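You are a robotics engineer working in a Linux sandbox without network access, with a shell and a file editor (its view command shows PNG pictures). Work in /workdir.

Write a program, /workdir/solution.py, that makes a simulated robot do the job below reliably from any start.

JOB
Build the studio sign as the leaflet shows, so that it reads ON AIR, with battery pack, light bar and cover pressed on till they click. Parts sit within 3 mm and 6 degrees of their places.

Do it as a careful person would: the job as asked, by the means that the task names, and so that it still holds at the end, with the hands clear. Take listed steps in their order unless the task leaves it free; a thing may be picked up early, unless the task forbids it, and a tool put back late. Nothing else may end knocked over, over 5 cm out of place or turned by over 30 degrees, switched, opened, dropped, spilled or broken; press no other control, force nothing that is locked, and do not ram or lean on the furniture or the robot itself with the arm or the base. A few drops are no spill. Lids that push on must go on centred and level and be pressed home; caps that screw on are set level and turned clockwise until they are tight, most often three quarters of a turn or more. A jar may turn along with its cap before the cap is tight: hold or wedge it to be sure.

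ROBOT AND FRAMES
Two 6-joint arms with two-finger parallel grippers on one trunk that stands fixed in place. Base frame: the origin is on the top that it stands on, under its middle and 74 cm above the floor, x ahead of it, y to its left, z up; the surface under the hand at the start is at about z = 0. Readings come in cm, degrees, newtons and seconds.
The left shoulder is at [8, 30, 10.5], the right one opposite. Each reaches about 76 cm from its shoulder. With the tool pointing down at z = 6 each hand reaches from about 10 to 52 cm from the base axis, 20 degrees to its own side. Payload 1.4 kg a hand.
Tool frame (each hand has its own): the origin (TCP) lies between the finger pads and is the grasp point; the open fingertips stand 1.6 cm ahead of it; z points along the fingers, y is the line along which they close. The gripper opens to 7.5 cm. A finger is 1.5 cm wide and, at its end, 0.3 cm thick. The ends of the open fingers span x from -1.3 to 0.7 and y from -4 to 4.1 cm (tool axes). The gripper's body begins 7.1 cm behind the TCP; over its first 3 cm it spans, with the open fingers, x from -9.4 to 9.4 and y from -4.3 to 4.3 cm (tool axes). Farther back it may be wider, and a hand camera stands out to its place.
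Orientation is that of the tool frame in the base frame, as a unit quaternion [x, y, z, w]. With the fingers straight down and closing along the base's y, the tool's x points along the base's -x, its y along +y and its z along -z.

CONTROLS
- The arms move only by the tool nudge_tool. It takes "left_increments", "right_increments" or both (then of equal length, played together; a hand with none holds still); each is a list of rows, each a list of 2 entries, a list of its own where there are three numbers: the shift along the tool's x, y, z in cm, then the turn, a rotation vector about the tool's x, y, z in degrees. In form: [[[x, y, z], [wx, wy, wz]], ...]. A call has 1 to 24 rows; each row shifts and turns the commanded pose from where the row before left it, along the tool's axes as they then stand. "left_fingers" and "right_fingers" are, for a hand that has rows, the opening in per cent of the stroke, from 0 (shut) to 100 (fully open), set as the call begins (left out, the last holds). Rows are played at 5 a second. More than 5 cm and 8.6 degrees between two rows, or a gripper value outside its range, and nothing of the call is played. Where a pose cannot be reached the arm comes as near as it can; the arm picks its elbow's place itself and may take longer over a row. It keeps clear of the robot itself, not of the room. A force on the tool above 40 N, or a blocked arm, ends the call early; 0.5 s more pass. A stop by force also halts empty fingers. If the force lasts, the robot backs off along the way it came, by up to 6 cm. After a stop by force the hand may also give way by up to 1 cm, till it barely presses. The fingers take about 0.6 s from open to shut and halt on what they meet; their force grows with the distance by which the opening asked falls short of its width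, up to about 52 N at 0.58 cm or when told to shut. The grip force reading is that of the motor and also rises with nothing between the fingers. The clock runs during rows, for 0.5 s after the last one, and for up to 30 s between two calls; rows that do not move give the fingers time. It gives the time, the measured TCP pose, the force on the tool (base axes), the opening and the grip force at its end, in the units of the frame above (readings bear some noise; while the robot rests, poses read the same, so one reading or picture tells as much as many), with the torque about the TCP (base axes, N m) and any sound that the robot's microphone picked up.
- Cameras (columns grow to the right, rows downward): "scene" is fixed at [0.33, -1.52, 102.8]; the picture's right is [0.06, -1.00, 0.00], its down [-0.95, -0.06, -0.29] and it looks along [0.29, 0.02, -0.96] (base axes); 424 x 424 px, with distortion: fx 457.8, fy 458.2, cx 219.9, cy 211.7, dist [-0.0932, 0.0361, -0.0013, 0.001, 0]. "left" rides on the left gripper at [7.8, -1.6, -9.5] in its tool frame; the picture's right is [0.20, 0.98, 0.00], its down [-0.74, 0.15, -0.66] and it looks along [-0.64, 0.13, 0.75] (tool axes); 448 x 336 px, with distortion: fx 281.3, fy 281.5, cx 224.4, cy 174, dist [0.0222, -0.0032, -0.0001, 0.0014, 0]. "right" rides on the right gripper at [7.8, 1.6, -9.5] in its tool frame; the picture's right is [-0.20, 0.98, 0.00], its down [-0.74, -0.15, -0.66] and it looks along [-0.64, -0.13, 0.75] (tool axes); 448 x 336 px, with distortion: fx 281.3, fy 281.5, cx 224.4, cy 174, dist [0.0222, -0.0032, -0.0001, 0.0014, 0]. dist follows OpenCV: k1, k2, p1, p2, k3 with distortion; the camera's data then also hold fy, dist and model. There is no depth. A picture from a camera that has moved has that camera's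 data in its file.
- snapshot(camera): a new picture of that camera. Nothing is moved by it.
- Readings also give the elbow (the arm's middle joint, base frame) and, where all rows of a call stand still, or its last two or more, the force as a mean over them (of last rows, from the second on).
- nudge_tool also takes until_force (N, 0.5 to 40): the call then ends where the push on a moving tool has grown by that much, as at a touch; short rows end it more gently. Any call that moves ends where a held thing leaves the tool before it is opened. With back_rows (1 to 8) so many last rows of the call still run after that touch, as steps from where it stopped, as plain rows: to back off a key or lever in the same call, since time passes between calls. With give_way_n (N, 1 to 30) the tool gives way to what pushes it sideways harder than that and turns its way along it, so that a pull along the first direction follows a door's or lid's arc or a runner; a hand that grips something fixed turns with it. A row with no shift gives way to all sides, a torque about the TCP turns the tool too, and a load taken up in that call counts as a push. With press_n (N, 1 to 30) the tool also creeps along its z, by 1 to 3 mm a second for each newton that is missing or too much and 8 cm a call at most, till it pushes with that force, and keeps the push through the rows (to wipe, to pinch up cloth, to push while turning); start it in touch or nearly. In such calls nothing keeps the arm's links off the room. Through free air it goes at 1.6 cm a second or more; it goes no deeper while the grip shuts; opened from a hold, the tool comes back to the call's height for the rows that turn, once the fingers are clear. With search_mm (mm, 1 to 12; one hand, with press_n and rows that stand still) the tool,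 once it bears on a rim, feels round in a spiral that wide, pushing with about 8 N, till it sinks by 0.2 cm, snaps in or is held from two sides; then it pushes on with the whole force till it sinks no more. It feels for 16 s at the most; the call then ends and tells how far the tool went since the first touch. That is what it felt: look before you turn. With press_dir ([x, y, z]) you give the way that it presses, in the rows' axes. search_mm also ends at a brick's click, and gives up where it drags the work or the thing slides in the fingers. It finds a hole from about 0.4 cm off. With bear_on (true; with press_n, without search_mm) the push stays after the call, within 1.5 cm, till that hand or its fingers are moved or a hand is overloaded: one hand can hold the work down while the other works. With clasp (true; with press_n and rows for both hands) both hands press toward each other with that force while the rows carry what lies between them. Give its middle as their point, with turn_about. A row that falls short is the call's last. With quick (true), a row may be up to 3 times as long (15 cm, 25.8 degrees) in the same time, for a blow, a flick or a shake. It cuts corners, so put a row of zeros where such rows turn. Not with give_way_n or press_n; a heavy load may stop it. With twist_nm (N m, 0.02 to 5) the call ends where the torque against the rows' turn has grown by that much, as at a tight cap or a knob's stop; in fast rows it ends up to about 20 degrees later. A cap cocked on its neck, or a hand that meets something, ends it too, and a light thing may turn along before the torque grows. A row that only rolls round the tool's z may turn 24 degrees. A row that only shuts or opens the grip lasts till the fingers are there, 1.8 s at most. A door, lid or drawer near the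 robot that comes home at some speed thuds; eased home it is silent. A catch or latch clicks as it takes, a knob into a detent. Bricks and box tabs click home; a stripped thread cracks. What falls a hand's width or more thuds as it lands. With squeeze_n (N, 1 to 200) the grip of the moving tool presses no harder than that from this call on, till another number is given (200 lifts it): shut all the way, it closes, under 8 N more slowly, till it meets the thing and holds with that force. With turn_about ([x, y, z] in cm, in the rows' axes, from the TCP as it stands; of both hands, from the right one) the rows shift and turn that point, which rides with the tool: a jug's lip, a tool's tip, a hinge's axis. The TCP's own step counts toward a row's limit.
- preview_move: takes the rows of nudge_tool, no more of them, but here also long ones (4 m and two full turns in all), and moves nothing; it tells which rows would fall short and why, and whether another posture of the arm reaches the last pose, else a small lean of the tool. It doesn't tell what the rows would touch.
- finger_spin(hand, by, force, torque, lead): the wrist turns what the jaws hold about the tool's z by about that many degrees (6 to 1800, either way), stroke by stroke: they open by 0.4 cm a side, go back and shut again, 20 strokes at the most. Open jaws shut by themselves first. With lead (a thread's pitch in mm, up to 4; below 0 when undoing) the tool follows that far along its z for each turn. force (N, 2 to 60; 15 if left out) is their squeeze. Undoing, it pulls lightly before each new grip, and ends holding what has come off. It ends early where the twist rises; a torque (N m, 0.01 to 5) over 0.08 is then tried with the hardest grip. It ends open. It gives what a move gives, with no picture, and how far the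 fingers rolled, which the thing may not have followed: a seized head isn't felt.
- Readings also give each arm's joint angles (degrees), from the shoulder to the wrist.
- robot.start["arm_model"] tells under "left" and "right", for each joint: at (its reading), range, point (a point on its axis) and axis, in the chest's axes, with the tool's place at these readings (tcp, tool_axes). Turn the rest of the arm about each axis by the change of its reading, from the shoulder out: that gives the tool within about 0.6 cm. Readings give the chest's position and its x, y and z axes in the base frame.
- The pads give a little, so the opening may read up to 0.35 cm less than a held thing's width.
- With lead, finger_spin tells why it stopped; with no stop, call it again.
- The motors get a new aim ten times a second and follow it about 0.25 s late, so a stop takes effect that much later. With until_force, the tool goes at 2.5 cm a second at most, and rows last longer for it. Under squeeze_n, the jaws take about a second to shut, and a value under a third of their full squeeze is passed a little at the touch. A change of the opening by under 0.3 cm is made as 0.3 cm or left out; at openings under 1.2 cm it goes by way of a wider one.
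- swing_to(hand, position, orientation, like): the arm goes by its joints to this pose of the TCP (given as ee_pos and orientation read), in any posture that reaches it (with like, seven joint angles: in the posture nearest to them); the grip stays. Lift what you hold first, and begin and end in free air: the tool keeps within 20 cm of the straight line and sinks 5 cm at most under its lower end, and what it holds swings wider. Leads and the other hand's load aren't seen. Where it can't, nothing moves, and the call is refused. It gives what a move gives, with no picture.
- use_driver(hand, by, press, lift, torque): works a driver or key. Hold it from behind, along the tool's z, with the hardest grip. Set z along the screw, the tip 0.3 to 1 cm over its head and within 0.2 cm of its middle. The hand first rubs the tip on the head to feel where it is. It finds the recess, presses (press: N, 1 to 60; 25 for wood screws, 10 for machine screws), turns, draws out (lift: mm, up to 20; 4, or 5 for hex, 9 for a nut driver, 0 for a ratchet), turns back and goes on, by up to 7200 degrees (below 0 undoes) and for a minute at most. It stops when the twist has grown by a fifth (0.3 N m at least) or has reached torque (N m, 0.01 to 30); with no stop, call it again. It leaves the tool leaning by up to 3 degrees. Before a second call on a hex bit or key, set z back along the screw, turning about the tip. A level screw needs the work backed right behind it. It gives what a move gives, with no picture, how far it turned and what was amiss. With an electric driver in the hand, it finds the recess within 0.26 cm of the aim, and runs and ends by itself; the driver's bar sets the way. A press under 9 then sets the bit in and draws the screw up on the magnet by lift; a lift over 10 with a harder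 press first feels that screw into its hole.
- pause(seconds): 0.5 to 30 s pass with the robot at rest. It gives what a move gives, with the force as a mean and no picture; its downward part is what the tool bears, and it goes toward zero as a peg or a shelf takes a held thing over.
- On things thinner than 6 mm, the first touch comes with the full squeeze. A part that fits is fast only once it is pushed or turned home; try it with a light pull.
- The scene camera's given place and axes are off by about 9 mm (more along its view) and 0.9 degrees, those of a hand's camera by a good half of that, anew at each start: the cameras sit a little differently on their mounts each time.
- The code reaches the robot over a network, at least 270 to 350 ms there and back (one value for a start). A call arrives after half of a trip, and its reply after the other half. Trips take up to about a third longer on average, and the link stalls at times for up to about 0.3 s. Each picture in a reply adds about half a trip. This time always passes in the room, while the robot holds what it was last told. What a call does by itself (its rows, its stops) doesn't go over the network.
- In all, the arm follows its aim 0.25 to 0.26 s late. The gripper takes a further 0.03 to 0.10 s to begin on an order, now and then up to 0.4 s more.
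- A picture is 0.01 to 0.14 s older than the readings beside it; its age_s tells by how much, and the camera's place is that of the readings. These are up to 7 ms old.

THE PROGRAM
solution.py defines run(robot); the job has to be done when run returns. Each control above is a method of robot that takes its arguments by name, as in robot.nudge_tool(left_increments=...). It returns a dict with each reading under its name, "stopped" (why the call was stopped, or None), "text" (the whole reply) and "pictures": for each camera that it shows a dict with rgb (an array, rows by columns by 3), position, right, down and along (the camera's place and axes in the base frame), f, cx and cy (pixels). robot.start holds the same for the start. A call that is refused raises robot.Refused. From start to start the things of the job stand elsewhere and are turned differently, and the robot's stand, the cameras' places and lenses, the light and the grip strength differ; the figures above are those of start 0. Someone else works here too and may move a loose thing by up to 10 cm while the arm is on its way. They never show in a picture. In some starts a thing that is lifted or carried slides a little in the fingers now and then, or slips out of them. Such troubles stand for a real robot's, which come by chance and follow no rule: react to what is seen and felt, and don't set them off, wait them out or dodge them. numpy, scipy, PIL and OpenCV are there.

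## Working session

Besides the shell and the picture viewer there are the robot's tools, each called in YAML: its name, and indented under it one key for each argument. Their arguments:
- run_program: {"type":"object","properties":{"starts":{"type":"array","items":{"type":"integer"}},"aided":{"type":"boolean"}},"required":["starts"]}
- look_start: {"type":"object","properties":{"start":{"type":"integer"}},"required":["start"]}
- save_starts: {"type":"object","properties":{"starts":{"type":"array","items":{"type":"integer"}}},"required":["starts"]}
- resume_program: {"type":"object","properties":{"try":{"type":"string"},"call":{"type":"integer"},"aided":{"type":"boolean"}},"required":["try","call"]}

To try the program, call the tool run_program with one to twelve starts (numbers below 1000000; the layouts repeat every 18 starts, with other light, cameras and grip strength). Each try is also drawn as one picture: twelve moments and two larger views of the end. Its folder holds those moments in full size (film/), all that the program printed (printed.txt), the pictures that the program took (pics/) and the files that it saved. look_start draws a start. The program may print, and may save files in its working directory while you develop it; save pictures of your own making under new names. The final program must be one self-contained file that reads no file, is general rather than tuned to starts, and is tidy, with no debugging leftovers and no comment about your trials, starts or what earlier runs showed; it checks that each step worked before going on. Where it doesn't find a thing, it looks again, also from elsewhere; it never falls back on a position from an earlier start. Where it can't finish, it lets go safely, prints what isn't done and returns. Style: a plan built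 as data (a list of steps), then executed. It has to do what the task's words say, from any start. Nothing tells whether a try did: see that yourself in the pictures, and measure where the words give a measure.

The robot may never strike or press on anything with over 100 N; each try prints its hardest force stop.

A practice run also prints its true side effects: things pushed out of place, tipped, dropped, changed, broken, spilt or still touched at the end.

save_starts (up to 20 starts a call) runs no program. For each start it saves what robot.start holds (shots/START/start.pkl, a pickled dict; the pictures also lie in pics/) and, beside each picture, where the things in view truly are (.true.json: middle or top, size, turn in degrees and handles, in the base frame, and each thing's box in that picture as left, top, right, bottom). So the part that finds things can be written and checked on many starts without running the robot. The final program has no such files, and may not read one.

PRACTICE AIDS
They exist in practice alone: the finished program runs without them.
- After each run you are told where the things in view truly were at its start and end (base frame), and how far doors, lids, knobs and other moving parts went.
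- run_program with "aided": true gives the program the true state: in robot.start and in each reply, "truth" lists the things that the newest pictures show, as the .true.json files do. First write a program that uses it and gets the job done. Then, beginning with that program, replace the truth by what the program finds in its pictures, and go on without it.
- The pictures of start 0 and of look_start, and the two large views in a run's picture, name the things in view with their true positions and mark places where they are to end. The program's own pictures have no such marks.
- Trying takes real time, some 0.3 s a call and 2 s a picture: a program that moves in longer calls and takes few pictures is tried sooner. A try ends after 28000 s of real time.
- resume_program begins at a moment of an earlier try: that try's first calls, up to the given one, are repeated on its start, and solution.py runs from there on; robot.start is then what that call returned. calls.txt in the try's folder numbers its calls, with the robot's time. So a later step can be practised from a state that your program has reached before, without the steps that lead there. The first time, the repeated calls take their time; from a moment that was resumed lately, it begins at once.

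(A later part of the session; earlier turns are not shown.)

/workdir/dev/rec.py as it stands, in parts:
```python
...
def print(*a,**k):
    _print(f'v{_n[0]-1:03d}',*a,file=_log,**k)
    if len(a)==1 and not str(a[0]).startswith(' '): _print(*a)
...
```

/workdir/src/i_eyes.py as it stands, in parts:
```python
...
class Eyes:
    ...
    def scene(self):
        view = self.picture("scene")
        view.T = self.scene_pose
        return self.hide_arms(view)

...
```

```bash
cd /workdir && cat src/i_eyes.py src/n_job.py
```

```text
# ---------------------------------------------------------------- looking

def corners(obstacle):
    T, half = obstacle
    return apply(T, lattice(*[(-h, h) for h in half]))


def ramp(values, no, yes):
    return np.clip(2 * (values - no) / (yes - no) - 1, -1, 1)


def tints(rgb):
    """Warmth, greenness and lightness, on a log scale."""
    r, g, b = np.moveaxis(np.log(rgb + 4), -1, 0)
    return np.stack([r - b, g - (r + b) / 2, (r + g + b) / 3], -1)


def find_board(view):
    """The pose, in the frame of the view, of the board: in any light the coolest large thing. None if it is not seen.

    Much of it may be hidden, so other colours count for little against it.
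    """
    xs, ys = np.arange(-5, 80, 0.5), np.arange(-85, 85, 0.5)
    pixels = view.project(lattice(xs, ys, [BOARD_TOP])).reshape(len(xs), len(ys), 2)
    (warm, green, _), shown = np.moveaxis(view.lookup(tints(view.rgb), pixels), -1, 0), view.lookup(view.free, pixels)
    blue = np.minimum(ramp(warm - np.percentile(warm[shown], 6), 0.36, 0.16), ramp(green, -0.2, -0.1))
    top_view = (np.maximum(blue, -0.25) * shown).astype(np.float32)
    best = (1000, None)
    for turn in range(-20, 21, 2):
        local = lattice(np.arange(-22, 22.1, 0.5), np.arange(-42, 42.1, 0.5), [0]) @ rot(Z, turn)
        beyond = (np.abs(local[:, :2]) - BOARD_HALF).max(1)
        plinth = (np.abs(local[:, :2] - (PLINTH_X, 0)) < PLINTH_HALF).all(1)
        template = np.where(plinth, -1, np.where(beyond < 0, 1, -1.0 * (beyond < 3))).reshape(89, 169)
        match = cv2.matchTemplate(top_view, template.astype(np.float32), cv2.TM_CCORR)
        i, j = np.unravel_index(match.argmax(), match.shape)
        if match[i, j] > best[0]:
            best = (match[i, j], pose(rot(Z, turn), (xs[i] + 22, ys[j] + 42, 0)))
    return best[1]


def unhidden(view, points, others):
    """Which of the points the view shows, with the others (shape, pose) in the way."""
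    return view.sees(points) & ~np.any([shape.hides(T, points, view.T[:3, 3]) for shape, T in others], 0)


def ripple(view, part, T, others):
    """How much yellower than half a lamp's pitch to either side the points of the lamp face are, and which of them show.

    There are eight rows of points to a pitch. The first and the last lie where the next lamp would, beyond the ends.
    """
    face = apply(T, part.lamps)
    pixels, shown = view.project(face), unhidden(view, face.reshape(-1, 3), others).reshape(face.shape[:2])
    yellow, pitch = tints(view.lookup(view.rgb, pixels)) @ (0.75, 0.5, 0), np.linalg.norm(pixels[8:] - pixels[:-8], axis=2)
    shown = shown[:-8] & shown[4:-4] & shown[8:] & (pitch > 5) & (T[:3, 2] @ unit(view.T[:3, 3] - T[:3, 3]) > 0.4)
    return (yellow[4:-4] - np.maximum(yellow[:-8], yellow[8:])) * shown / np.clip(pitch / 14, 0.3, 1), shown


def glow(view, part, T, others):
    """Whether the face that should carry the part's lamps shows them (1), does not (-1) or cannot be seen (0)."""
    if part.lamps is None:
        return 0
    rises, shown = [rows[8:-8] for rows in ripple(view, part, T, others)]
    wave = np.abs(np.exp(0.25j * np.pi * np.arange(len(rises))) @ rises) / np.maximum(shown.sum(0), 16)
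    return ramp(wave.max(), 0.025, 0.07) * (shown.sum(0).max() >= 16)


def counted(views, part, T, expected, others):
    """A fitted pose, set right along the light bar, which looks much the same wherever it is slid to.

    Without its lamps in sight it stays where it was expected. With them it goes to the nearest lamp,
    or to the next if one more shows beyond an end.
    """
    if part.lamps is None:
        return T
    slid = (apply(inv(expected) @ T, part.middle) - part.middle)[0]
    if max(glow(view, part, T, others) for view in views) < 0.5:
        return T @ shift(-slid, 0, 0)
    T = T @ shift(-LAMP_PITCH * round(slid / LAMP_PITCH), 0, 0)
    first, last = np.max([ripple(view, part, T, others)[0][[0, -1], 3:-3].max(1) for view in views], 0)
    print('  ends %.2f %.2f slid %.2f' % (first, last, slid))  #DBG
    return T @ shift(LAMP_PITCH * (int(last > 0.28) - int(first > 0.28)), 0, 0)


def tool_orientations():
    return np.array([rot(Z, turn) @ rot(Y, pitch) @ rot(X, roll) @ DOWN
                     for turn in range(0, 360, 15) for pitch in range(-42, 43, 12) for roll in range(-40, 41, 20)])


ORIENTATIONS = tool_orientations()
SURPRISE = np.diag([0.2, 0.2, 0.2, 0.25, 0.25, 0.25]) ** 2


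class Eyes:
    """Takes pictures, ties them to the site and finds places to look from."""

    def __init__(self, robot, world):
        self.robot, self.world = robot, world
        self.scene_pose = None

    def picture(self, camera):
        return View(self.robot.snapshot(camera=camera)["pictures"][camera], camera)

    def occluders(self, skip=()):
        return [(SITE, np.eye(4))] + [(part.shape, part.pose) for part in self.world.standing(skip)] + [
            (arm.part.shape, arm.pose() @ arm.hold) for arm in self.world.arms.values()
            if arm.part is not None and arm.part not in skip]

    def hide_arms(self, view, grow=2, subject=None):
        """Masks the arms in a view; given the points of a subject, only those links that stand before it."""
        view.free, view.ridge_maps = view.frame, {}
        for arm in self.world.arms.values():
            if arm is not view.arm:
                boxes = arm.boxes()
                hulls = [apply(arm.pose(), hull) for hull in finger_hulls(arm.opening)] + [
                    corners(b) for b in boxes[:4] + boxes[7:] if subject is None or screened([b], subject, view.T[:3, 3]).any()]
                view.free = view.free & ~cover(view, hulls, grow)
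        return view

    def hidden_by(self, arm, q):
        """The share of the table before the robot that an arm would hide from the scene camera."""
        table = lattice(np.arange(14, 56, 3), np.arange(-45, 46, 3), [1])
        return screened(arm.boxes(q), table, np.array(self.robot.start["pictures"]["scene"]["position"])).mean()

    def match_site(self, view, pivot, covariance):
        others = self.occluders()[1:]
        return match_edges(lambda motion: edge_samples([view], SITE, np.eye(4), [(shape, motion @ T) for shape, T in others],
                                                       motion), pivot, covariance)

    def find_site(self):
        """Finds the board in the scene picture, and from it where the robot stands."""
        view = self.hide_arms(self.picture("scene"), 4)
        board = find_board(view)
        if board is None:
            raise Trouble("the work board is not to be seen")
        given = view.T
        view.T = inv(board) @ given
        eye = view.T[:3, 3]
        along_sight = np.append(eye * math.radians(0.7) * np.linalg.norm(eye[:2]) / eye[2], (0, 0, 0))
        spread = np.diag([1, 1, 0.7, 0.7, 0.7, 1.5]) ** 2 + np.outer(along_sight, along_sight)
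        motion, _, fit = self.match_site(view, np.zeros(3), spread)
        view.T = inv(motion) @ view.T
        if fit.mean() < 0.3:
            raise Trouble("the work board is not clearly seen")
        self.scene_pose = view.T
        turn = rot(Z, rotvec(given[:3, :3] @ view.T[:3, :3].T)[2])
        self.world.calibration.stand = inv(pose(turn, (given[:3, 3] - turn @ view.T[:3, 3]) * (1, 1, 0)))
        return view

    def scene(self):
        view = self.picture("scene")
        view.T = self.scene_pose
        return self.hide_arms(view)

    def calibrate_mount(self, arm):
        shots = []
        for opening in (4.5, 2.0, STROKE):
            arm.fingers(opening)
            shots.append((self.picture(arm.side), arm.opening))
        arm.mount, fit = fit_mount(arm.side, shots)
        return fit

    def look(self, arm):
        """A picture of the arm's camera, placed by the edges of the site, which also calibrates the arm."""
        view = self.picture(arm.side)
        arm.note(inverse(arm.side, view.T @ inv(nominal_mount(arm.side))))
        view.arm = arm
        view.T = arm.pose() @ arm.mount
        view.frame = view.frame & ~gripper_mask(view, arm.mount, arm.opening)
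        self.register(self.hide_arms(view))
        return view

    def register(self, view):
        """Learns from the site's edges in a view where its arm really is. A poor match calls for a wider search."""
        arm, calibration = view.arm, self.world.calibration
        pivot, doubt = arm.pose()[:3, 3], calibration.uncertainty(arm.side, arm.q, arm.pose()[:3, 3])
        spread = doubt + SURPRISE
        motion, samples, fit = self.match_site(view, pivot, spread)
        view.fit = 0
        if len(fit) > 250 and fit.mean() < 0.6:
            wider = self.match_site(view, pivot, spread + 25 * SURPRISE)
            if wider[2].mean() > max(0.62, fit.mean() + 0.1):
                motion, samples, fit = wider
                spread = spread + 25 * SURPRISE
                calibration.forget(arm.side)
        if len(fit) < 20 or fit.mean() < (0.45 if np.trace(doubt[:3, :3]) < 1 else 0.62):
            return
        _, points, tangents = samples[0]
        axis = np.abs(tangents).argmax(1)
        sound = np.array([fit[axis == k].sum() > 3 + 0.33 * (axis == k).sum() for k in range(3)])[axis]
        if sound.sum() >= max(15, len(sound) / 2):
            _, H, g, _ = fit_motion([(view, points[sound], tangents[sound])], pivot, spread, (2, 2), motion)
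            calibration.learn(arm.side, arm.q, pivot, H, -g)
            view.T, view.fit = arm.pose() @ arm.mount, fit.mean()

    def fit_part(self, part, place, views, covariance):
        """The pose near place that best suits the views, and how well it does (0 to 1)."""
        others = self.occluders([part])
        views = [self.hide_arms(view, subject=apply(place, part.shape.points)) for view in views]
        motion, _, fit = match_edges(lambda motion: edge_samples(views, part.shape, place, others, motion),
                                     apply(place, part.middle), covariance)
        return counted(views, part, motion @ place, place, others), fit.mean()

    def measure_held(self, arm, views, slack):
        """Where the part sits in the hand, and how well that suits the views; slack is how far (cm) it may have slid."""
        tool, hold = arm.pose(), arm.grasp.between_pads(arm.hold)
        lever = apply(hold, arm.part.middle) - (0, 0, 0.5)
        spread = np.diag([slack, 0.04, slack, 0.5, 1 + 8 * slack, 0.5]) ** 2
        J = np.kron(np.eye(2), tool[:3, :3]) @ np.block([[np.eye(3), np.radians(np.cross(np.eye(3), lever)).T],
                                                         [np.zeros((3, 3)), np.eye(3)]])
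        place, fit = self.fit_part(arm.part, tool @ hold, views, J @ spread @ J.T)
        return inv(tool) @ place, fit

    def in_sight(self, eye, points, skip=(), screens=()):
        """The share of the points that nothing known hides from the eye."""
        hidden = screened(list(screens) + self.world.surroundings, points, eye)
        for shape, T in self.occluders(skip):
            hidden |= shape.hides(T, points, eye)
        return 1 - hidden.mean()

    def vantages(self, arms, points, distance, dislike, skip=(), keep_clear=()):
        """Arms and postures that show the points, the best first; dislike rates lines of sight (unit vectors, n by 3)."""
        target, found = np.mean(points, 0), []
        for arm in arms:
            obstacles = self.world.obstacles() + self.world.rooted(self.world.other(arm)) + grown(keep_clear, self.world.berth())
            costs, postures = [], []
            for scale, column, row in lattice((0.75, 1, 1.25, 1.6, 2.1), (-0.2, 0, 0.2), (-0.18, -0.38)):
                sight = ORIENTATIONS @ arm.mount[:3, :3] @ unit((column, row, 1))
                T = np.tile(np.eye(4), (len(sight), 1, 1))
                T[:, :3, :3] = ORIENTATIONS
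                T[:, :3, 3] = target - scale * distance * sight - ORIENTATIONS @ arm.mount[:3, 3]
                q = arm.joints(T)
                usable = (leeway(q) > 3) & (T[:, 2, 3] > ABOVE_LOOSE_THINGS + 1.6)
                local = ((points - T[:, None, :3, 3]) @ ORIENTATIONS - arm.mount[:3, 3]) @ arm.mount[:3, :3]
                u, v = local[..., 0] / local[..., 2], local[..., 1] / local[..., 2]
                framed = (np.abs(u) < 0.72) & (v > -0.56) & ((v < -0.06) | (np.abs(u) < 0.15) & (v < 0.3))
                cost = (dislike(sight) + 2.5 * abs(math.log(scale)) + 2 * abs(column) + 4 * (1 - framed.mean(1))
                        + np.linalg.norm((q - arm.q) * JOINT_LEVER, axis=1) / 80 + self.world.disfavour(sight) / 2
                        + np.maximum(0, q[:, 0] - 50) * np.maximum(0, -q[:, 1]) / 250)
                costs.append(cost[usable])
                postures.append(q[usable])
            costs, postures = np.concatenate(costs), np.vstack(postures)
            mine = []
            for batch in np.array_split(np.argsort(costs), 1 + len(costs) // 200):
                if not len(batch) or len(mine) >= 12 and costs[batch[0]] > sorted(c for c, _, _ in mine)[4] or len(mine) > 80:
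                    break
                centres, radii, T = self.world.balls(arm, postures[batch], STROKE)
                room = self.world.room(arm, postures[batch], STROKE, obstacles)
                for k in np.flatnonzero(((centres[..., 2] - radii).min(1) > ABOVE_LOOSE_THINGS)
                                        & (room > self.world.margin(arm, postures[batch[0]]) + 0.3)):
                    q = postures[batch[k]]
                    if all(np.abs(q - other).max() > 10 for _, _, other in mine):
                        seen = self.in_sight(apply(T[k], arm.mount[:3, 3]), points, skip, keep_clear)
                        mine.append((costs[batch[k]] + 6 * (1 - seen), arm, q))
            found += mine
        return [(arm, q) for _, arm, q in sorted(found, key=lambda option: option[0])]

    def go_to_see(self, arms, points, distance, dislike, skip=(), keep_clear=()):
        """Takes one of the arms, which must be empty, to where it sees the points well; None if none can get there."""
        tried = []
        for arm, q in self.vantages(arms, points, distance, dislike, skip, keep_clear):
            if len(tried) < 4 and all(other is not arm or np.abs(q - before).max() > 20 for other, before in tried):
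                tried.append((arm, q))
                path = self.world.way(arm, q, 0 if keep_clear else 2)
                if path:
                    self.world.go_along(arm, path)
                    if arm.opening < STROKE - 0.4:
                        arm.fingers(STROKE)
                    return arm
        return None


# ---------------------------------------------------------------- the job

LETTERS = ["letter " + name for name in "ONRIA"]
LEAFLET_ORDER = ["battery pack", "light bar", *LETTERS, "red panel", "cover"]
PLAN = [
    *[("wake", side + " arm") for side in SIDE],
    ("survey", "work board"),
    *[("calibrate", side + " arm") for side in SIDE],
    *[("find", name) for name in LEAFLET_ORDER],
    ("fit", "battery pack"),
    ("fit", "light bar"),
    *[("fit", name) for name in LETTERS],
    *[("check", name) for name in LETTERS],
    ("fit", "red panel"),
    ("fit", "cover"),
    *[("park", side + " arm") for side in SIDE],
]
TRIES = {"wake": 5, "survey": 5, "calibrate": 4, "find": 2, "fit": 12, "check": 5, "park": 4}
MAY_FAIL = ("find", "check", "park")
RAISED = [np.array([0.0, 12, 70, 84, 90, 0]), np.array([0.0, -20, 96, 80, 90, 0])]
BEARINGS = ((-60, 34, 0), (10, 28, 8), (-25, 30, -4), (40, 30, 4), (-90, 28, 8))


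class Job:
    """The steps of the plan. Each raises Trouble unless it has seen to it that it is done, and may be run again."""

    def __init__(self, robot):
        self.world = World(robot, [battery_pack(), light_bar(), *map(letter, LETTER_Y), red_panel(), sign_cover()])
        self.eyes, self.planner = Eyes(robot, self.world), Planner(self.world)
        self.finder = Finder(self.world, self.eyes)
        self.hands = Hands(self.world, self.eyes, self.finder, self.planner)
        self.fitter = Fitter(self.world, self.hands)
        self.things = {**self.world.parts, **{side + " arm": arm for side, arm in self.world.arms.items()}}

    def wake(self, arm):
        """Raises the arm out of the picture and finds how its camera sits."""
        if np.abs(arm.q - FOLDED).max() > 20:
            self.world.go_along(arm, [arm.q, *RAISED, FOLDED])
        if self.eyes.calibrate_mount(arm) < 0.55:
            self.world.go_along(arm, [arm.q, arm.q + (3, 0, 0, -4, 0, 0)])
            raise Trouble(f"the {arm.side} camera does not show the fingers clearly")

    def survey(self, _):
        """Finds the board and the leaflet. The panel and the cover will first be looked for in their holders."""
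        for arm in self.world.arms.values():
            if self.world.failures or self.eyes.hidden_by(arm, FOLDED) > self.eyes.hidden_by(arm, STRETCHED) + 0.15:
                arm.rest = STRETCHED
            if not arm.is_parked():
                self.world.go_along(arm, [arm.q, arm.rest])
        self.finder.find_leaflet(self.eyes.find_site())
        self.world.parts["red panel"].pose = PANEL_CLIPS @ pose(rot(X, -3), (0, -0.22, 0))
        self.world.parts["cover"].pose = COVER_RESTS

    def calibrate(self, arm):
        """Looks at the plinth from several sides until the arm's true place is known."""
        side, good = SIDE[arm.side], 0
        for bearing, distance, aside in BEARINGS:
            along = rot(Z, bearing * side) @ rot(Y, 55) @ X
            points = lattice((-11, -2), (-10, 10), [PLINTH_TOP]) + side * aside * Y
            if self.eyes.go_to_see([arm], points, distance, lambda sight: 8 * (1 - sight @ along)):
                good += self.eyes.look(arm).fit > 0.55
            if good == 2:
                return
        raise Trouble(f"the {arm.side} camera does not show the board clearly")

    def find(self, part):
        self.finder.locate(part)

    def fit(self, part):
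        """Brings the part to its place. A click shows that it is home; parts without a catch are looked at."""
        if part.seated:
            return
        if not self.world.holder(part):
            if self.world.failures:
                part.doubt = None
            self.finder.review()
            self.finder.locate(part)
        if not part.is_home():
            self.fitter.seat(*self.hands.bring(part))
            if part.seated:
                return
            self.finder.confirm(part)
            if not part.is_home():
                raise Trouble(f"the {part.name} is not in its place")
        if part.clicks:
            self.fitter.poke(part)
        part.pose, part.seated = part.seats[0], True

    def check(self, part):
        """Looks again at a part that is in, and fits it anew if it has been pushed out since."""
        if part.seated:
            part.seated = False
            self.finder.confirm(part)
        self.fit(part)

    def park(self, arm):
        self.world.travel(arm, arm.rest)

    def clear_hands(self):
        """Puts down what a hand still holds and takes the hands away."""
        for arm in self.world.arms.values():
                if arm.part is not None:
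                    self.hands.put_aside(arm)
                self.park(arm)

    def carry_out(self, action, name):
        """Tries a step until it is done, and tells whether it is."""
        for failures in range(TRIES[action]):
            self.world.think_again(failures)
            try:
                print('==', action, name, clock(self))  #DBG
                getattr(self, action)(self.things.get(name))
                return True
            except Exception as trouble:
                print(f"{action} {name}: {trouble}")
                if not isinstance(trouble, Trouble): print(traceback.format_exc())  #DBG
        self.clear_hands()
        return False


def run(robot):
    job = Job(robot)
    for action, name in PLAN:
        if not job.carry_out(action, name) and action not in MAY_FAIL:
            break
    undone = [name for name in LEAFLET_ORDER if not job.world.parts[name].seated]
    print("Not done, these are not in place: " + ", ".join(undone) if undone else "The sign is built.")
```

```bash
cd /workdir && head -30 runs/048_start583/log.txt | cut -c1-220; ls runs/048_start583/ | head -20
```

```text
v-01 == wake left arm call 0 t 0.0 cpu 1
v-01 == wake right arm call 7 t None cpu 1
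v-01 == survey work board call 14 t None cpu 2
v-01 survey work board: zero-size array to reduction operation minimum which has no identity
v-01 Traceback (most recent call last):
  File "solution.py", line 2790, in carry_out
    getattr(self, action)(self.things.get(name))
    ~~~~~~~~~~~~~~~~~~~~~^^^^^^^^^^^^^^^^^^^^^^^
  File "solution.py", line 2727, in survey
    self.finder.find_leaflet(self.eyes.find_site())
    ~~~~~~~~~~~~~~~~~~~~~~~~^^^^^^^^^^^^^^^^^^^^^^^
  File "solution.py", line 2110, in find_leaflet
    self.world.surroundings.append(box((-0.3, likely.min() - LEAFLET_HALF, 0), (15, likely.max() + LEAFLET_HALF, 30), LEAFLET))
                                              ~~~~~~~~~~^^
    return umr_minimum(a, axis, None, out, keepdims, initial, where)
ValueError: zero-size array to reduction operation minimum which has no identity

v-01 == survey work board call 16 t None cpu 2
v-01 == calibrate left arm call 18 t None cpu 3
v001 == calibrate right arm call 23 t None cpu 5
v003 == find battery pack call 30 t None cpu 6
v005    inspect right 0.86 [10.07 -8.99  2.  ] | pack up[-0.  0.  1.] m18.8 e0.94 c0.95 s1.00 | pack up[0.   0.01 1.  ] m11.8 e0.63 c0.66 s1.00 f0.79
v005   found battery pack credit 1.00 truth[-0.   -0.08  0.06] y166 t0
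v005 == find light bar call 33 t None cpu 8
v007    inspect right 0.70 [-15.62  23.24   1.1 ] | bar up[ 0.02  0.04 -1.  ] m1.7 e0.46 c0.26 s0.57 | bar up[ 0.06  0.05 -1.  ] m0.9 e0.44 c0.21 s0.64 f0.79
v008    inspect right 0.77 [-15.62  23.24   1.1 ] | bar up[-0.   -0.01 -1.  ] m-3.3 e0.49 c-0.44 s0.95 | bar up[ 0.  1. -0.] m-10.6 e0.19 c-0.56 s0.81 f0.98
v010    inspect right 0.87 [-17.     2.92   0.7 ] | bar up[ 0.  1. -0.] m-1.3 e0.35 c0.06 s0.43 | bar up[ 0.  1. -0.] m-1.7 e0.34 c0.05 s0.43 f0.00
v011    inspect right 0.76 [-17.     2.92   0.7 ] | bar up[-0. -0. -1.] m-6.7 e0.15 c-0.22 s0.74 | bar up[ 0. -0. -1.] m-7.4 e0.11 c-0.26 s0.71 f0.74
v012    inspect left 0.71 [ 5.46 33.17  1.3 ] | bar up[ 0.04  0.   -1.  ] m-5.0 e0.30 c-0.13 s1.00 | bar up[ 0. -0. -1.] m-7.4 e0.21 c-0.20 s1.00 f0.55
calls.txt
cp_0098.pkl
cp_0108.pkl
cp_0122.pkl
cp_0133.pkl
cp_0142.pkl
cp_0177.pkl
cp_0215.pkl
cp_0228.pkl
cp_0251.pkl
cp_0259.pkl
cp_0316.pkl
cp_0341.pkl
cp_0354.pkl
cp_0367.pkl
cp_0407.pkl
cp_0418.pkl
cp_0453.pkl
cp_0473.pkl
cp_0476.pkl
```

```bash
cd /workdir && cat runs/048_start583/log.txt | sed -n 30,200p | cut -c1-200; ls runs/048_start583/pics | head -20; cat dev/sv2.py
```

```text
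v012    inspect left 0.71 [ 5.46 33.17  1.3 ] | bar up[ 0.04  0.   -1.  ] m-5.0 e0.30 c-0.13 s1.00 | bar up[ 0. -0. -1.] m-7.4 e0.21 c-0.20 s1.00 f0.55
v013    inspect left 0.92 [12.39 34.31  1.3 ] | bar up[-0.  1.  0.] m-4.1 e0.24 c0.17 s1.00 | bar up[-0.  0. -1.] m-4.6 e0.22 c0.27 s1.00 f0.78
v014    inspect left 0.66 [12.39 34.31  1.3 ] | bar up[-0.07 -0.   -1.  ] m-4.1 e0.25 c0.30 s0.90 | bar up[ 0.03 -0.   -1.  ] m-4.5 e0.37 c-0.59 s0.98 f0.45
v015    inspect right 0.70 [12.39 34.31  1.3 ] | bar up[ 0.17 -0.99  0.03] m-4.3 e0.36 c-0.24 s1.00 | bar up[ 0.01 -1.    0.  ] m-4.3 e0.24 c0.20 s1.00 f0.79
v016    inspect left 0.68 [-16.19  21.41   1.1 ] | bar up[0. 1. 0.] m-1.6 e0.32 c-0.04 s0.43 | bar up[ 0.  0. -1.] m-1.9 e0.24 c0.18 s0.47 f0.30
v020    inspect left 0.98 [7.33 4.6  1.3 ] | bar up[-0.01  1.    0.04] m24.9 e0.72 c1.00 s1.00 | bar up[ 0.02 -0.3  -0.95] m15.1 e0.70 c0.90 s1.00 f0.80
v020   found light bar credit 1.00 truth[ 0.13  0.07 -0.09] y-102 t90
v020 == find letter O call 65 t None cpu 28
v023    inspect left 0.61 [-17.55   5.66   2.88] | O up[-0.   -0.01  1.  ] m23.4 e0.73 c1.00 s1.00 | R up[-0.02 -0.03  1.  ] m15.0 e0.50 c0.71 s1.00 f0.73
v023   found letter O credit 1.00 truth[ 0.08 -0.05 -0.05] y-59 t0
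v024    inspect left 0.56 [ 2.91 28.16  2.24] | N up[ 0.   -1.   -0.01] m12.2 e0.33 c0.98 s0.97 | N up[-0.   -1.   -0.01] m11.7 e0.34 c0.99 s0.95 f0.44
v025    inspect left 0.64 [ 4.48 25.88  1.17] | I up[-0.01  1.   -0.05] m0.5 e0.19 c0.37 s0.62 | I up[ 0.    1.   -0.01] m-0.8 e0.08 c0.20 s0.61 f0.92
v026    inspect left 0.72 [ 5.61 28.14  1.01] | I up[-0.  0.  1.] m16.4 e0.67 c1.00 s1.00 | A up[-0.  0.  1.] m10.3 e0.40 c0.88 s1.00 f0.37
v027    inspect left 0.69 [ 3.56 30.27  3.51] | I up[0.   0.03 1.  ] m15.6 e0.74 c0.85 s1.00 | A up[-0.    1.   -0.01] m6.8 e0.32 c0.76 s1.00 f0.90
v027   found letter I credit 1.00 truth[ 0.03 -0.42 -0.2 ] y7 t0
v028    inspect left 0.60 [17.22 30.1   0.58] | A up[-0.    1.   -0.01] m19.6 e0.65 c0.95 s0.97 | A up[-0.05 -0.03  1.  ] m12.3 e0.45 c0.64 s0.97 f0.71
v028   found letter A credit 1.00 truth[0.58 0.1  0.07] y-137 t91
v029    inspect left 0.63 [-16.95  24.49   2.88] | R up[0.   0.01 1.  ] m16.5 e0.72 c0.59 s1.00 | N up[0.01 0.01 1.  ] m6.8 e0.45 c0.39 s1.00 f0.65
v029   found letter R credit 1.00 truth[0.1  0.19 0.1 ] y-144 t0
v030    inspect left 0.67 [ 2.02 25.65  2.24] | R up[-1.   -0.   -0.04] m7.1 e0.27 c0.90 s0.98 | A up[ 0.    1.   -0.01] m6.7 e0.17 c0.77 s0.94 f0.24
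v031    inspect left 0.69 [ 2.86 23.46  2.21] | N up[-0.05 -0.02  1.  ] m14.3 e0.76 c0.96 s0.89 | R up[0. 0. 1.] m9.7 e0.52 c0.98 s0.97 f0.33
v032    inspect left 0.69 [ 0.08 21.8   3.33] | N up[-0.  0.  1.] m13.8 e0.70 c0.94 s0.95 | N up[-0. -0.  1.] m7.5 e0.53 c0.71 s0.95 f0.47
v032   found letter N credit 1.00 truth[ 0.01 -0.07 -0.05] y-90 t0
v032 == find letter N call 92 t None cpu 87
v032 == find letter R call 92 t None cpu 87
v032 == find letter I call 92 t None cpu 87
v032 == find letter A call 92 t None cpu 87
v032 == find red panel call 92 t None cpu 87
v033    inspect left 0.82 [  0.   -18.3    4.84] | panel up[ 0.   -0.06  1.  ] m53.0 e0.81 c0.90 s0.92 | panel up[-0. -0.  1.] m29.0 e0.37 c0.73 s0.93 f0.77
v033   found red panel credit 1.00 truth[-0.03  0.11 -0.03] y0 t3
v033 == find cover call 94 t None cpu 89
v034    inspect right 0.97 [  0.   -29.5    1.85] | cover up[0. 0. 1.] m54.6 e0.94 c0.94 s0.95 | cover up[ 0.05  0.99 -0.11] m19.7 e0.34 c0.73 s0.93 f0.80
v034   found cover credit 1.00 truth[ 0.03  0.01 -0.03] y0 t0
v034 == fit battery pack call 98 t None cpu 91
v035  pick right seat 2.6 3.2 [-0.26  0.   -0.97] 315.9
v036    sight 0.98 | pack up[ 0. -0.  1.] m18.4 e0.94 c0.96 s1.00 [-0.05  0.2   0.06  0.4   0.39 -0.07] truth[ 0.05 -0.27 -0.01] y166 t0
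v037    sight 0.97 | pack up[0. 0. 1.] m18.7 e0.94 c0.97 s1.00 [ 0.05 -0.04 -0.05 -0.08 -0.   -0.31] truth[-0.   -0.24  0.05] y166 t0
v037   closed 3.2 3.13 [-0.09  0.06 -0.04 -0.06 -0.12  0.02]
v037     ! 108 stopped in row 7 (right hand): the held thing left the tool; the commanded pose is now the measured one []
v037 fit battery pack: the battery pack slipped out of the right hand
v037 == fit battery pack call 108 t 334.3 cpu 93
v040    inspect right 0.69 [11.67 -6.56  2.2 ] | pack up[0. 0. 1.] m22.6 e0.91 c0.88 s0.97 | pack up[-0.  0.  1.] m13.6 e0.36 c0.70 s0.99 f0.70
v040   found battery pack credit 1.00 truth[ 0.02 -0.27  0.05] y165 t0
v040  pick right seat 2.7 3.2 [-0.26  0.   -0.97] 341.1
v041    sight 0.98 | pack up[0. 0. 1.] m17.9 e0.92 c0.94 s1.00 [ 0.08 -0.33 -0.06  0.09 -0.06 -0.97] truth[-0.05  0.06  0.11] y165 t0
v042    sight 0.99 | pack up[ 0. -0.  1.] m18.3 e0.91 c0.97 s1.00 [-0.02 -0.05  0.02  0.21 -0.01  0.82] truth[-0.03  0.11  0.09] y165 t0
v042   closed 3.2 3.13 [ 0.01  0.02  0.03 -0.37  0.05 -0.27]
v042  move right seat 1.6 [-0.26  0.   -0.97] 358.6
v042   seat at call 122
v043   hold 0.87 fit 0.84 [ 0.05 -0.   -0.13 -0.06 -0.24  0.09] truth[ 0.   -0.05  0.03] y-91 t1
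v044   hold 0.90 fit 0.90 [ 0.05  0.01 -0.04 -0.01  0.46 -0.05] truth[0.06 0.05 0.04] y-90 t1
v044      dip [-0. -0.] [ 0.03 -0.02 -0.29  0.03 -0.02 -0.29]
v044        push 5 0.28
v044        push 10 0.42
v044   entered True 376.0 truth[0.03 0.   0.4 ] y-90 t0
v044     ! 130  ['heard: snap']
v044    press 15 True [-3.51 -0.08  2.11] [0.0, -0.1, 17.0]
v044 == fit light bar call 133 t 382.6 cpu 97
v045  pick right hand over 12.9 2.2 [-0.5  -0.87  0.  ] 382.6
v046    sight 0.78 | bar up[-0.    1.    0.04] m24.4 e0.83 c0.99 s1.00 [ 0.1   0.01 -0.04 -0.4  -0.34 -0.5 ] truth[ 0.03  0.06 -0.04] y-102 t90
v046   closed 2.2 2.05 [-0.07 -0.08 -0.09  0.42 -0.12  0.15]
v046  move right hand over 10.8 [-0.5  -0.87  0.  ] 397.3
v046     ! 142 stopped in row 5 (right hand): the held thing left the tool; the commanded pose is now the measured one []
v046 fit light bar: the light bar slipped out of the right hand
v046 == fit light bar call 142 t 400.1 cpu 99
v050    inspect right 0.83 [2.72 6.66 4.46] | bar up[-0.    1.    0.09] m19.8 e0.67 c1.00 s0.88 | bar up[ 0.03  0.08 -1.  ] m8.7 e0.57 c0.94 s0.82 f0.54
v051    inspect right 0.81 [5.35 5.04 1.3 ] | bar up[0.   1.   0.06] m26.2 e0.74 c1.00 s1.00 | bar up[-0.02 -0.16 -0.99] m8.5 e0.45 c0.87 s1.00 f0.73
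v051   found light bar credit 1.00 truth[-0.01 -0.02  0.06] y-107 t90
v051  pick right hand over 14.0 2.2 [-0.26 -0.97  0.  ] 425.7
v052    sight 0.78 | bar up[-0.01  1.    0.04] m22.6 e0.83 c0.98 s1.00 [-0.    0.12 -0.07  0.26 -1.3   0.44] truth[-0.01 -0.14  0.08] y-107 t90
v052   closed 2.2 2.05 [-0.23 -0.69 -0.07  2.21 -0.22  1.01]
v052  move right hand over 11.6 [-0.26 -0.97  0.  ] 444.5
v053   hold 0.85 fit 0.81 [ 0.06  0.01  0.26 -0.09  2.37 -0.4 ] truth[0.31 0.03 0.08] y-153 t54
v053   glow -0.0
v054   ends -0.00 -0.21 slid -0.43
v054   hand-over 0.81 fit 0.72 [ 0.3   0.38  0.08 -0.49  0.47  0.73] truth[-0.09 -0.35 -0.1 ] y-152 t54
v055   ends -0.00 -0.27 slid 0.12
v055   hand-over 0.85 fit 0.74 [-0.07 -0.11  0.01 -0.49  0.13 -0.21] truth[-0.12 -0.24 -0.11] y-152 t54
v056   ends -0.00 -0.17 slid 0.04
v056   hand-over 0.85 fit 0.74 [-0.01 -0.07 -0.02 -0.34 -0.1  -0.11] truth[-0.11 -0.17 -0.19] y-152 t54
v056   closed 1.4 1.3 [ 0.07 -0.03  0.08 -0.03  0.23 -0.46]
v056  move left seat 5.3 [ 0.26  0.   -0.97] 470.5
v056   seat at call 177
v057   ends -0.00 -0.00 slid -0.05
v057   hold 0.82 fit 0.79 [ 0.03 -0.   -0.1  -0.31  0.07  0.06] truth[ 0.06 -0.08 -0.12] y-90 t1
v057   glow 1.0
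v058   ends -0.00 -0.00 slid 0.01
v058   hold 0.80 fit 0.80 [ 0.   -0.01  0.02  0.22  0.2  -0.02] truth[ 0.01 -0.07 -0.08] y-90 t4
v058   glow 1.0
v058      hover [-0.38 -0.01  0.39 -0.31 -0.03  1.98]
v058      touch [-0.44  0.04  0.08 -0.37  0.09  1.73]
v058      rub 0 [-0.3   0.05 -0.66 -0.25  0.14  0.8 ] w 0.40 F 3.0 [0. 0. 0. 0. 0. 0.]
v058      hover [ 0.16  0.06 -0.85  0.22  0.11  0.65]
v058      touch [ 0.27  0.08 -0.83  0.29  0.05 -0.05]
v058      rub 1 [ 0.28  0.02 -0.84  0.29  0.01 -0.17] w 0.40 F 0.9 [0. 0. 0. 0. 0. 0.]
v058      rub 1 [ 0.29  0.1  -0.83  0.3   0.25 -0.34] w 0.42 F 1.1 [0.   0.   0.   0.   0.02 0.  ]
v058      rub 1 [ 0.39  0.09 -0.79  0.39 -0.12 -0.65] w 0.49 F 1.4 [ 0.    0.    0.    0.   -0.04  0.  ]
v058   entered True 505.2 truth[0.02 0.1  0.2 ] y-90 t1
v058    press 15 False [-6.69  0.49  2.21] [1.5, -3.9, 18.0]
v058    press 21 False [-6.8   0.74  1.91] [-1.4, -0.4, 21.9]
v058    press 26 False [-6.89  0.9   1.4 ] [0.6, -2.9, 27.7]
v059   narrow 0.00 wide 0.00
v059   hold 0.82 fit 0.00 [ 0. -0.  0.  0.  0.  0.] truth[ 0.01 -0.02 -0.1 ] y-90 t0
v059    height 0.29 apart 0.33 truth[0.02 0.1  0.1 ] y-90 t0
v060   confirm left 0.82 | bar up[-0.  0.  1.] m14.8 e0.83 c1.00 s1.00 [-0.    0.04  0.15  0.24 -0.04  0.23] apart 0.20 truth[0.02 0.   0.1 ] y-90 t0
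v061   poke right [ 0.  0. -1.] truth[0.02 0.   0.1 ] y-90 t0
v061     ! 213  ['heard: snap']
v061    press 20 True [-6.85 -0.05  4.43] [1.1, 1.6, 22.6]
v061 == fit letter O call 215 t 554.8 cpu 109
v062  pick left seat 3.9 1.15 [ 0.  0. -1.] 534.9
v063    sight 0.69 | O up[0. 0. 1.] m13.4 e0.69 c0.93 s1.00 [-0.   -0.08  0.08 -0.21  0.64 -0.69] truth[ 0.08  0.03 -0.13] y-59 t0
v063   closed 1.15 1.05 [-0.22 -0.04 -0.16 -0.27 -0.49 -1.47]
v063  move left seat 2.2 [ 0.  0. -1.] 588.0
v063   seat at call 228
v064   hold 0.73 fit 0.72 [ 0.07 -0.01 -0.3   0.3  -1.02  0.27] truth[ 0.01 -0.12 -0.16] y-90 t1
v065   hold 0.74 fit 0.67 [-0.02  0.01  0.02 -0.07 -0.11 -0.06] truth[ 0.05 -0.08 -0.15] y-90 t1
v065      dip [-0. -0.] [ 0.15 -0.2   0.36  0.15 -0.2   0.34]
v065        push 5 -0.43
v065      dip [-0. -0.] [-0.02  0.03  0.3  -0.02  0.04  0.3 ]
v065        push 5 -0.38
v065      dip [-0. -0.] [ 0.1  -0.06  0.3   0.1  -0.06  0.29]
v065        push 5 -0.38
v065      dip [-0.12 -0.  ] [-0.23  0.05 -0.62 -0.23  0.06 -0.61]
v065   entered True 618.0 truth[0.02 0.   0.01] y-91 t1
v065    seat push 5 0.37
v065    seat push 9 0.32
v066   hold 0.73 fit 0.67 [ 0.01 -0.    0.01 -0.01 -0.33 -0.05] truth[ 0.   -0.1  -0.18] y-91 t1
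v066    height 0.20 apart 0.23 truth[0.02 0.   0.01] y-91 t1
v067   confirm left 0.72 | O up[0.01 0.02 1.  ] m7.8 e0.63 c1.00 s0.91 [ 0.04 -0.    0.14 -0.46 -1.2  -0.35] apart 0.19 truth[0.02 0.   0.01] y-90 t0
v067 == fit letter N call 251 t None cpu 113
v068  pick left seat 2.5 1.15 [ 0.26  0.   -0.97] 636.4
v069    sight 0.64 | N up[-0.01 -0.    1.  ] m11.8 e0.77 c1.00 s0.96 [-0.03  0.09  0.13  0.38  0.39 -1.72] truth[ 0.04 -0.16 -0.18] y-90 t0
v069   closed 1.15 1.02 [-0.01  0.05 -0.08 -0.12  0.14 -0.11]
v069  move left seat 1.4 [ 0.26  0.   -0.97] 652.9
v069   seat at call 259
v070   hold 0.79 fit 0.65 [-0.16  0.01  0.14  0.13 -2.15  0.29] truth[ 0.04 -0.06 -0.13] y-90 t2
v071   hold 0.77 fit 0.67 [ 0.13 -0.02  0.01  0.19  1.27 -0.04] truth[ 0.04 -0.13 -0.12] y-90 t0
v071      dip [-0. -0.] [0.28 0.24 0.08 0.28 0.26 0.04]
v071        push 5 -0.16
v071      dip [-0. -0.] [0.06 0.04 0.13 0.06 0.05 0.11]
v071        push 5 -0.20
v071      dip [-0.06 -0.  ] [-0.08  0.05  0.11 -0.08  0.06  0.1 ]
v071        push 5 -0.19
v071      dip [-0.   -0.12] [-0.01 -0.16  0.12 -0.01 -0.13  0.1 ]
v071        push 5 -0.20
v071      dip [-0.06 -0.  ] [-0.11 -0.02  0.05 -0.11 -0.01  0.03]
v071        push 5 -0.11
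v071      dip [ 0.12 -0.06] [0.09 0.09 0.06 0.09 0.12 0.05]
v071        push 5 -0.10
v071      dip [ 0.12 -0.12] [ 0.18 -0.13  0.11  0.18 -0.11  0.09]
v071        push 5 -0.19
v071      dip [-0.12  0.12] [-0.13  0.19  0.17 -0.13  0.21  0.16]
v071        push 5 -0.25
v071   entered False 717.1 truth[-0.18 -0.5   1.01] y-90 t1
v073   hold 0.76 0.75 fit 0.68 [-0.16  0.04 -0.01 -0.34 -0.78 -0.19] truth[ 0.06 -0.07 -0.08] y-91 t1
v075   hold 0.72 0.76 fit 0.68 [ 0.01 -0.01  0.    0.16  0.15  0.09] truth[ 0.08 -0.05 -0.04] y-91 t0
v075      dip [-0. -0.] [ 0.02 -0.11  0.12  0.02 -0.12  0.11]
v075        push 5 -0.22
v075      dip [-0.    0.06] [-0.11  0.2   0.18 -0.11  0.2   0.18]
v075        push 5 -0.27
v075      dip [-0. -0.] [ 0.   -0.07  0.19  0.   -0.05  0.19]
v075        push 5 -0.28
v075      dip [0.06 0.06] [ 0.14  0.07 -0.48  0.14  0.07 -0.49]
v075   entered True 756.7 truth[0.02 0.   0.32] y-90 t1
v075    seat push 5 0.27
v075    seat push 9 0.20
v077   hold 0.71 0.72 fit 0.73 [-0.06 -0.02  0.34  0.25 -0.89  0.03] truth[0.02 0.01 0.27] y-90 t0
v077    height -0.24 apart 0.28 truth[0.02 0.   0.01] y-90 t0
v078   confirm left 0.66 | N up[-0.  0.  1.] m7.7 e0.69 c0.99 s0.88 | N up[-0.01  0.    1.  ] m0.6 e0.40 c0.17 s0.80 [-0.03  0.07  0.05  0.01 -0.21 -0.19] apart 0.10 truth[0.02 0.   0.01] y-90 t0
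v078 == fit letter R call 316 t None cpu 121
v079  pick left set down 9.4 1.15 [ 0.26  0.   -0.97] 775.1
000_left.json
000_left.png
000_right.json
000_right.png
000_scene.json
000_scene.png
004_left.json
004_left.png
006_left.json
006_left.png
008_left.json
008_left.png
012_right.json
012_right.png
014_right.json
014_right.png
016_right.json
016_right.png
019_scene.json
019_scene.png
exec(open("/workdir/dev/common.py").read())
sc=float(sys.argv[2]);cols=int(sys.argv[3]);ims=[]
for i in sys.argv[4:]:
    d=pickle.load(open(f'/workdir/runs/{sys.argv[1]}/v{int(i):03d}.pkl','rb'));im=cv2.resize(np.ascontiguousarray(d['picture']['rgb']),None,fx=sc,fy=sc,interpolation=cv2.INTER_CUBIC)
    cv2.putText(im,f"{i} {d.get('side','')} c{d.get('call',0)}",(4,18),0,.6,(0,255,255),2);ims.append(im)
mont(ims,cols,'/workdir/v/m.png')
```

```bash
cd /workdir && python3 - <<'E'
import cv2,glob,numpy as np
ims=[]
for r in ('583','551','562','314'):
    fs=sorted(glob.glob(f'runs/048_start{r}/pics/*scene.png'))[:4]
    print(fs)
    ims.append(np.hstack([cv2.imread(f) for f in fs]))
cv2.imwrite('v/m.png',np.vstack(ims))
E
```

```text
['runs/048_start583/pics/000_scene.png', 'runs/048_start583/pics/019_scene.png', 'runs/048_start583/pics/021_scene.png', 'runs/048_start583/pics/039_scene.png']
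['runs/048_start551/pics/000_scene.png', 'runs/048_start551/pics/020_scene.png', 'runs/048_start551/pics/037_scene.png', 'runs/048_start551/pics/042_scene.png']
['runs/048_start562/pics/000_scene.png', 'runs/048_start562/pics/020_scene.png', 'runs/048_start562/pics/035_scene.png', 'runs/048_start562/pics/041_scene.png']
['runs/048_start314/pics/000_scene.png', 'runs/048_start314/pics/019_scene.png', 'runs/048_start314/pics/034_scene.png', 'runs/048_start314/pics/036_scene.png']
```

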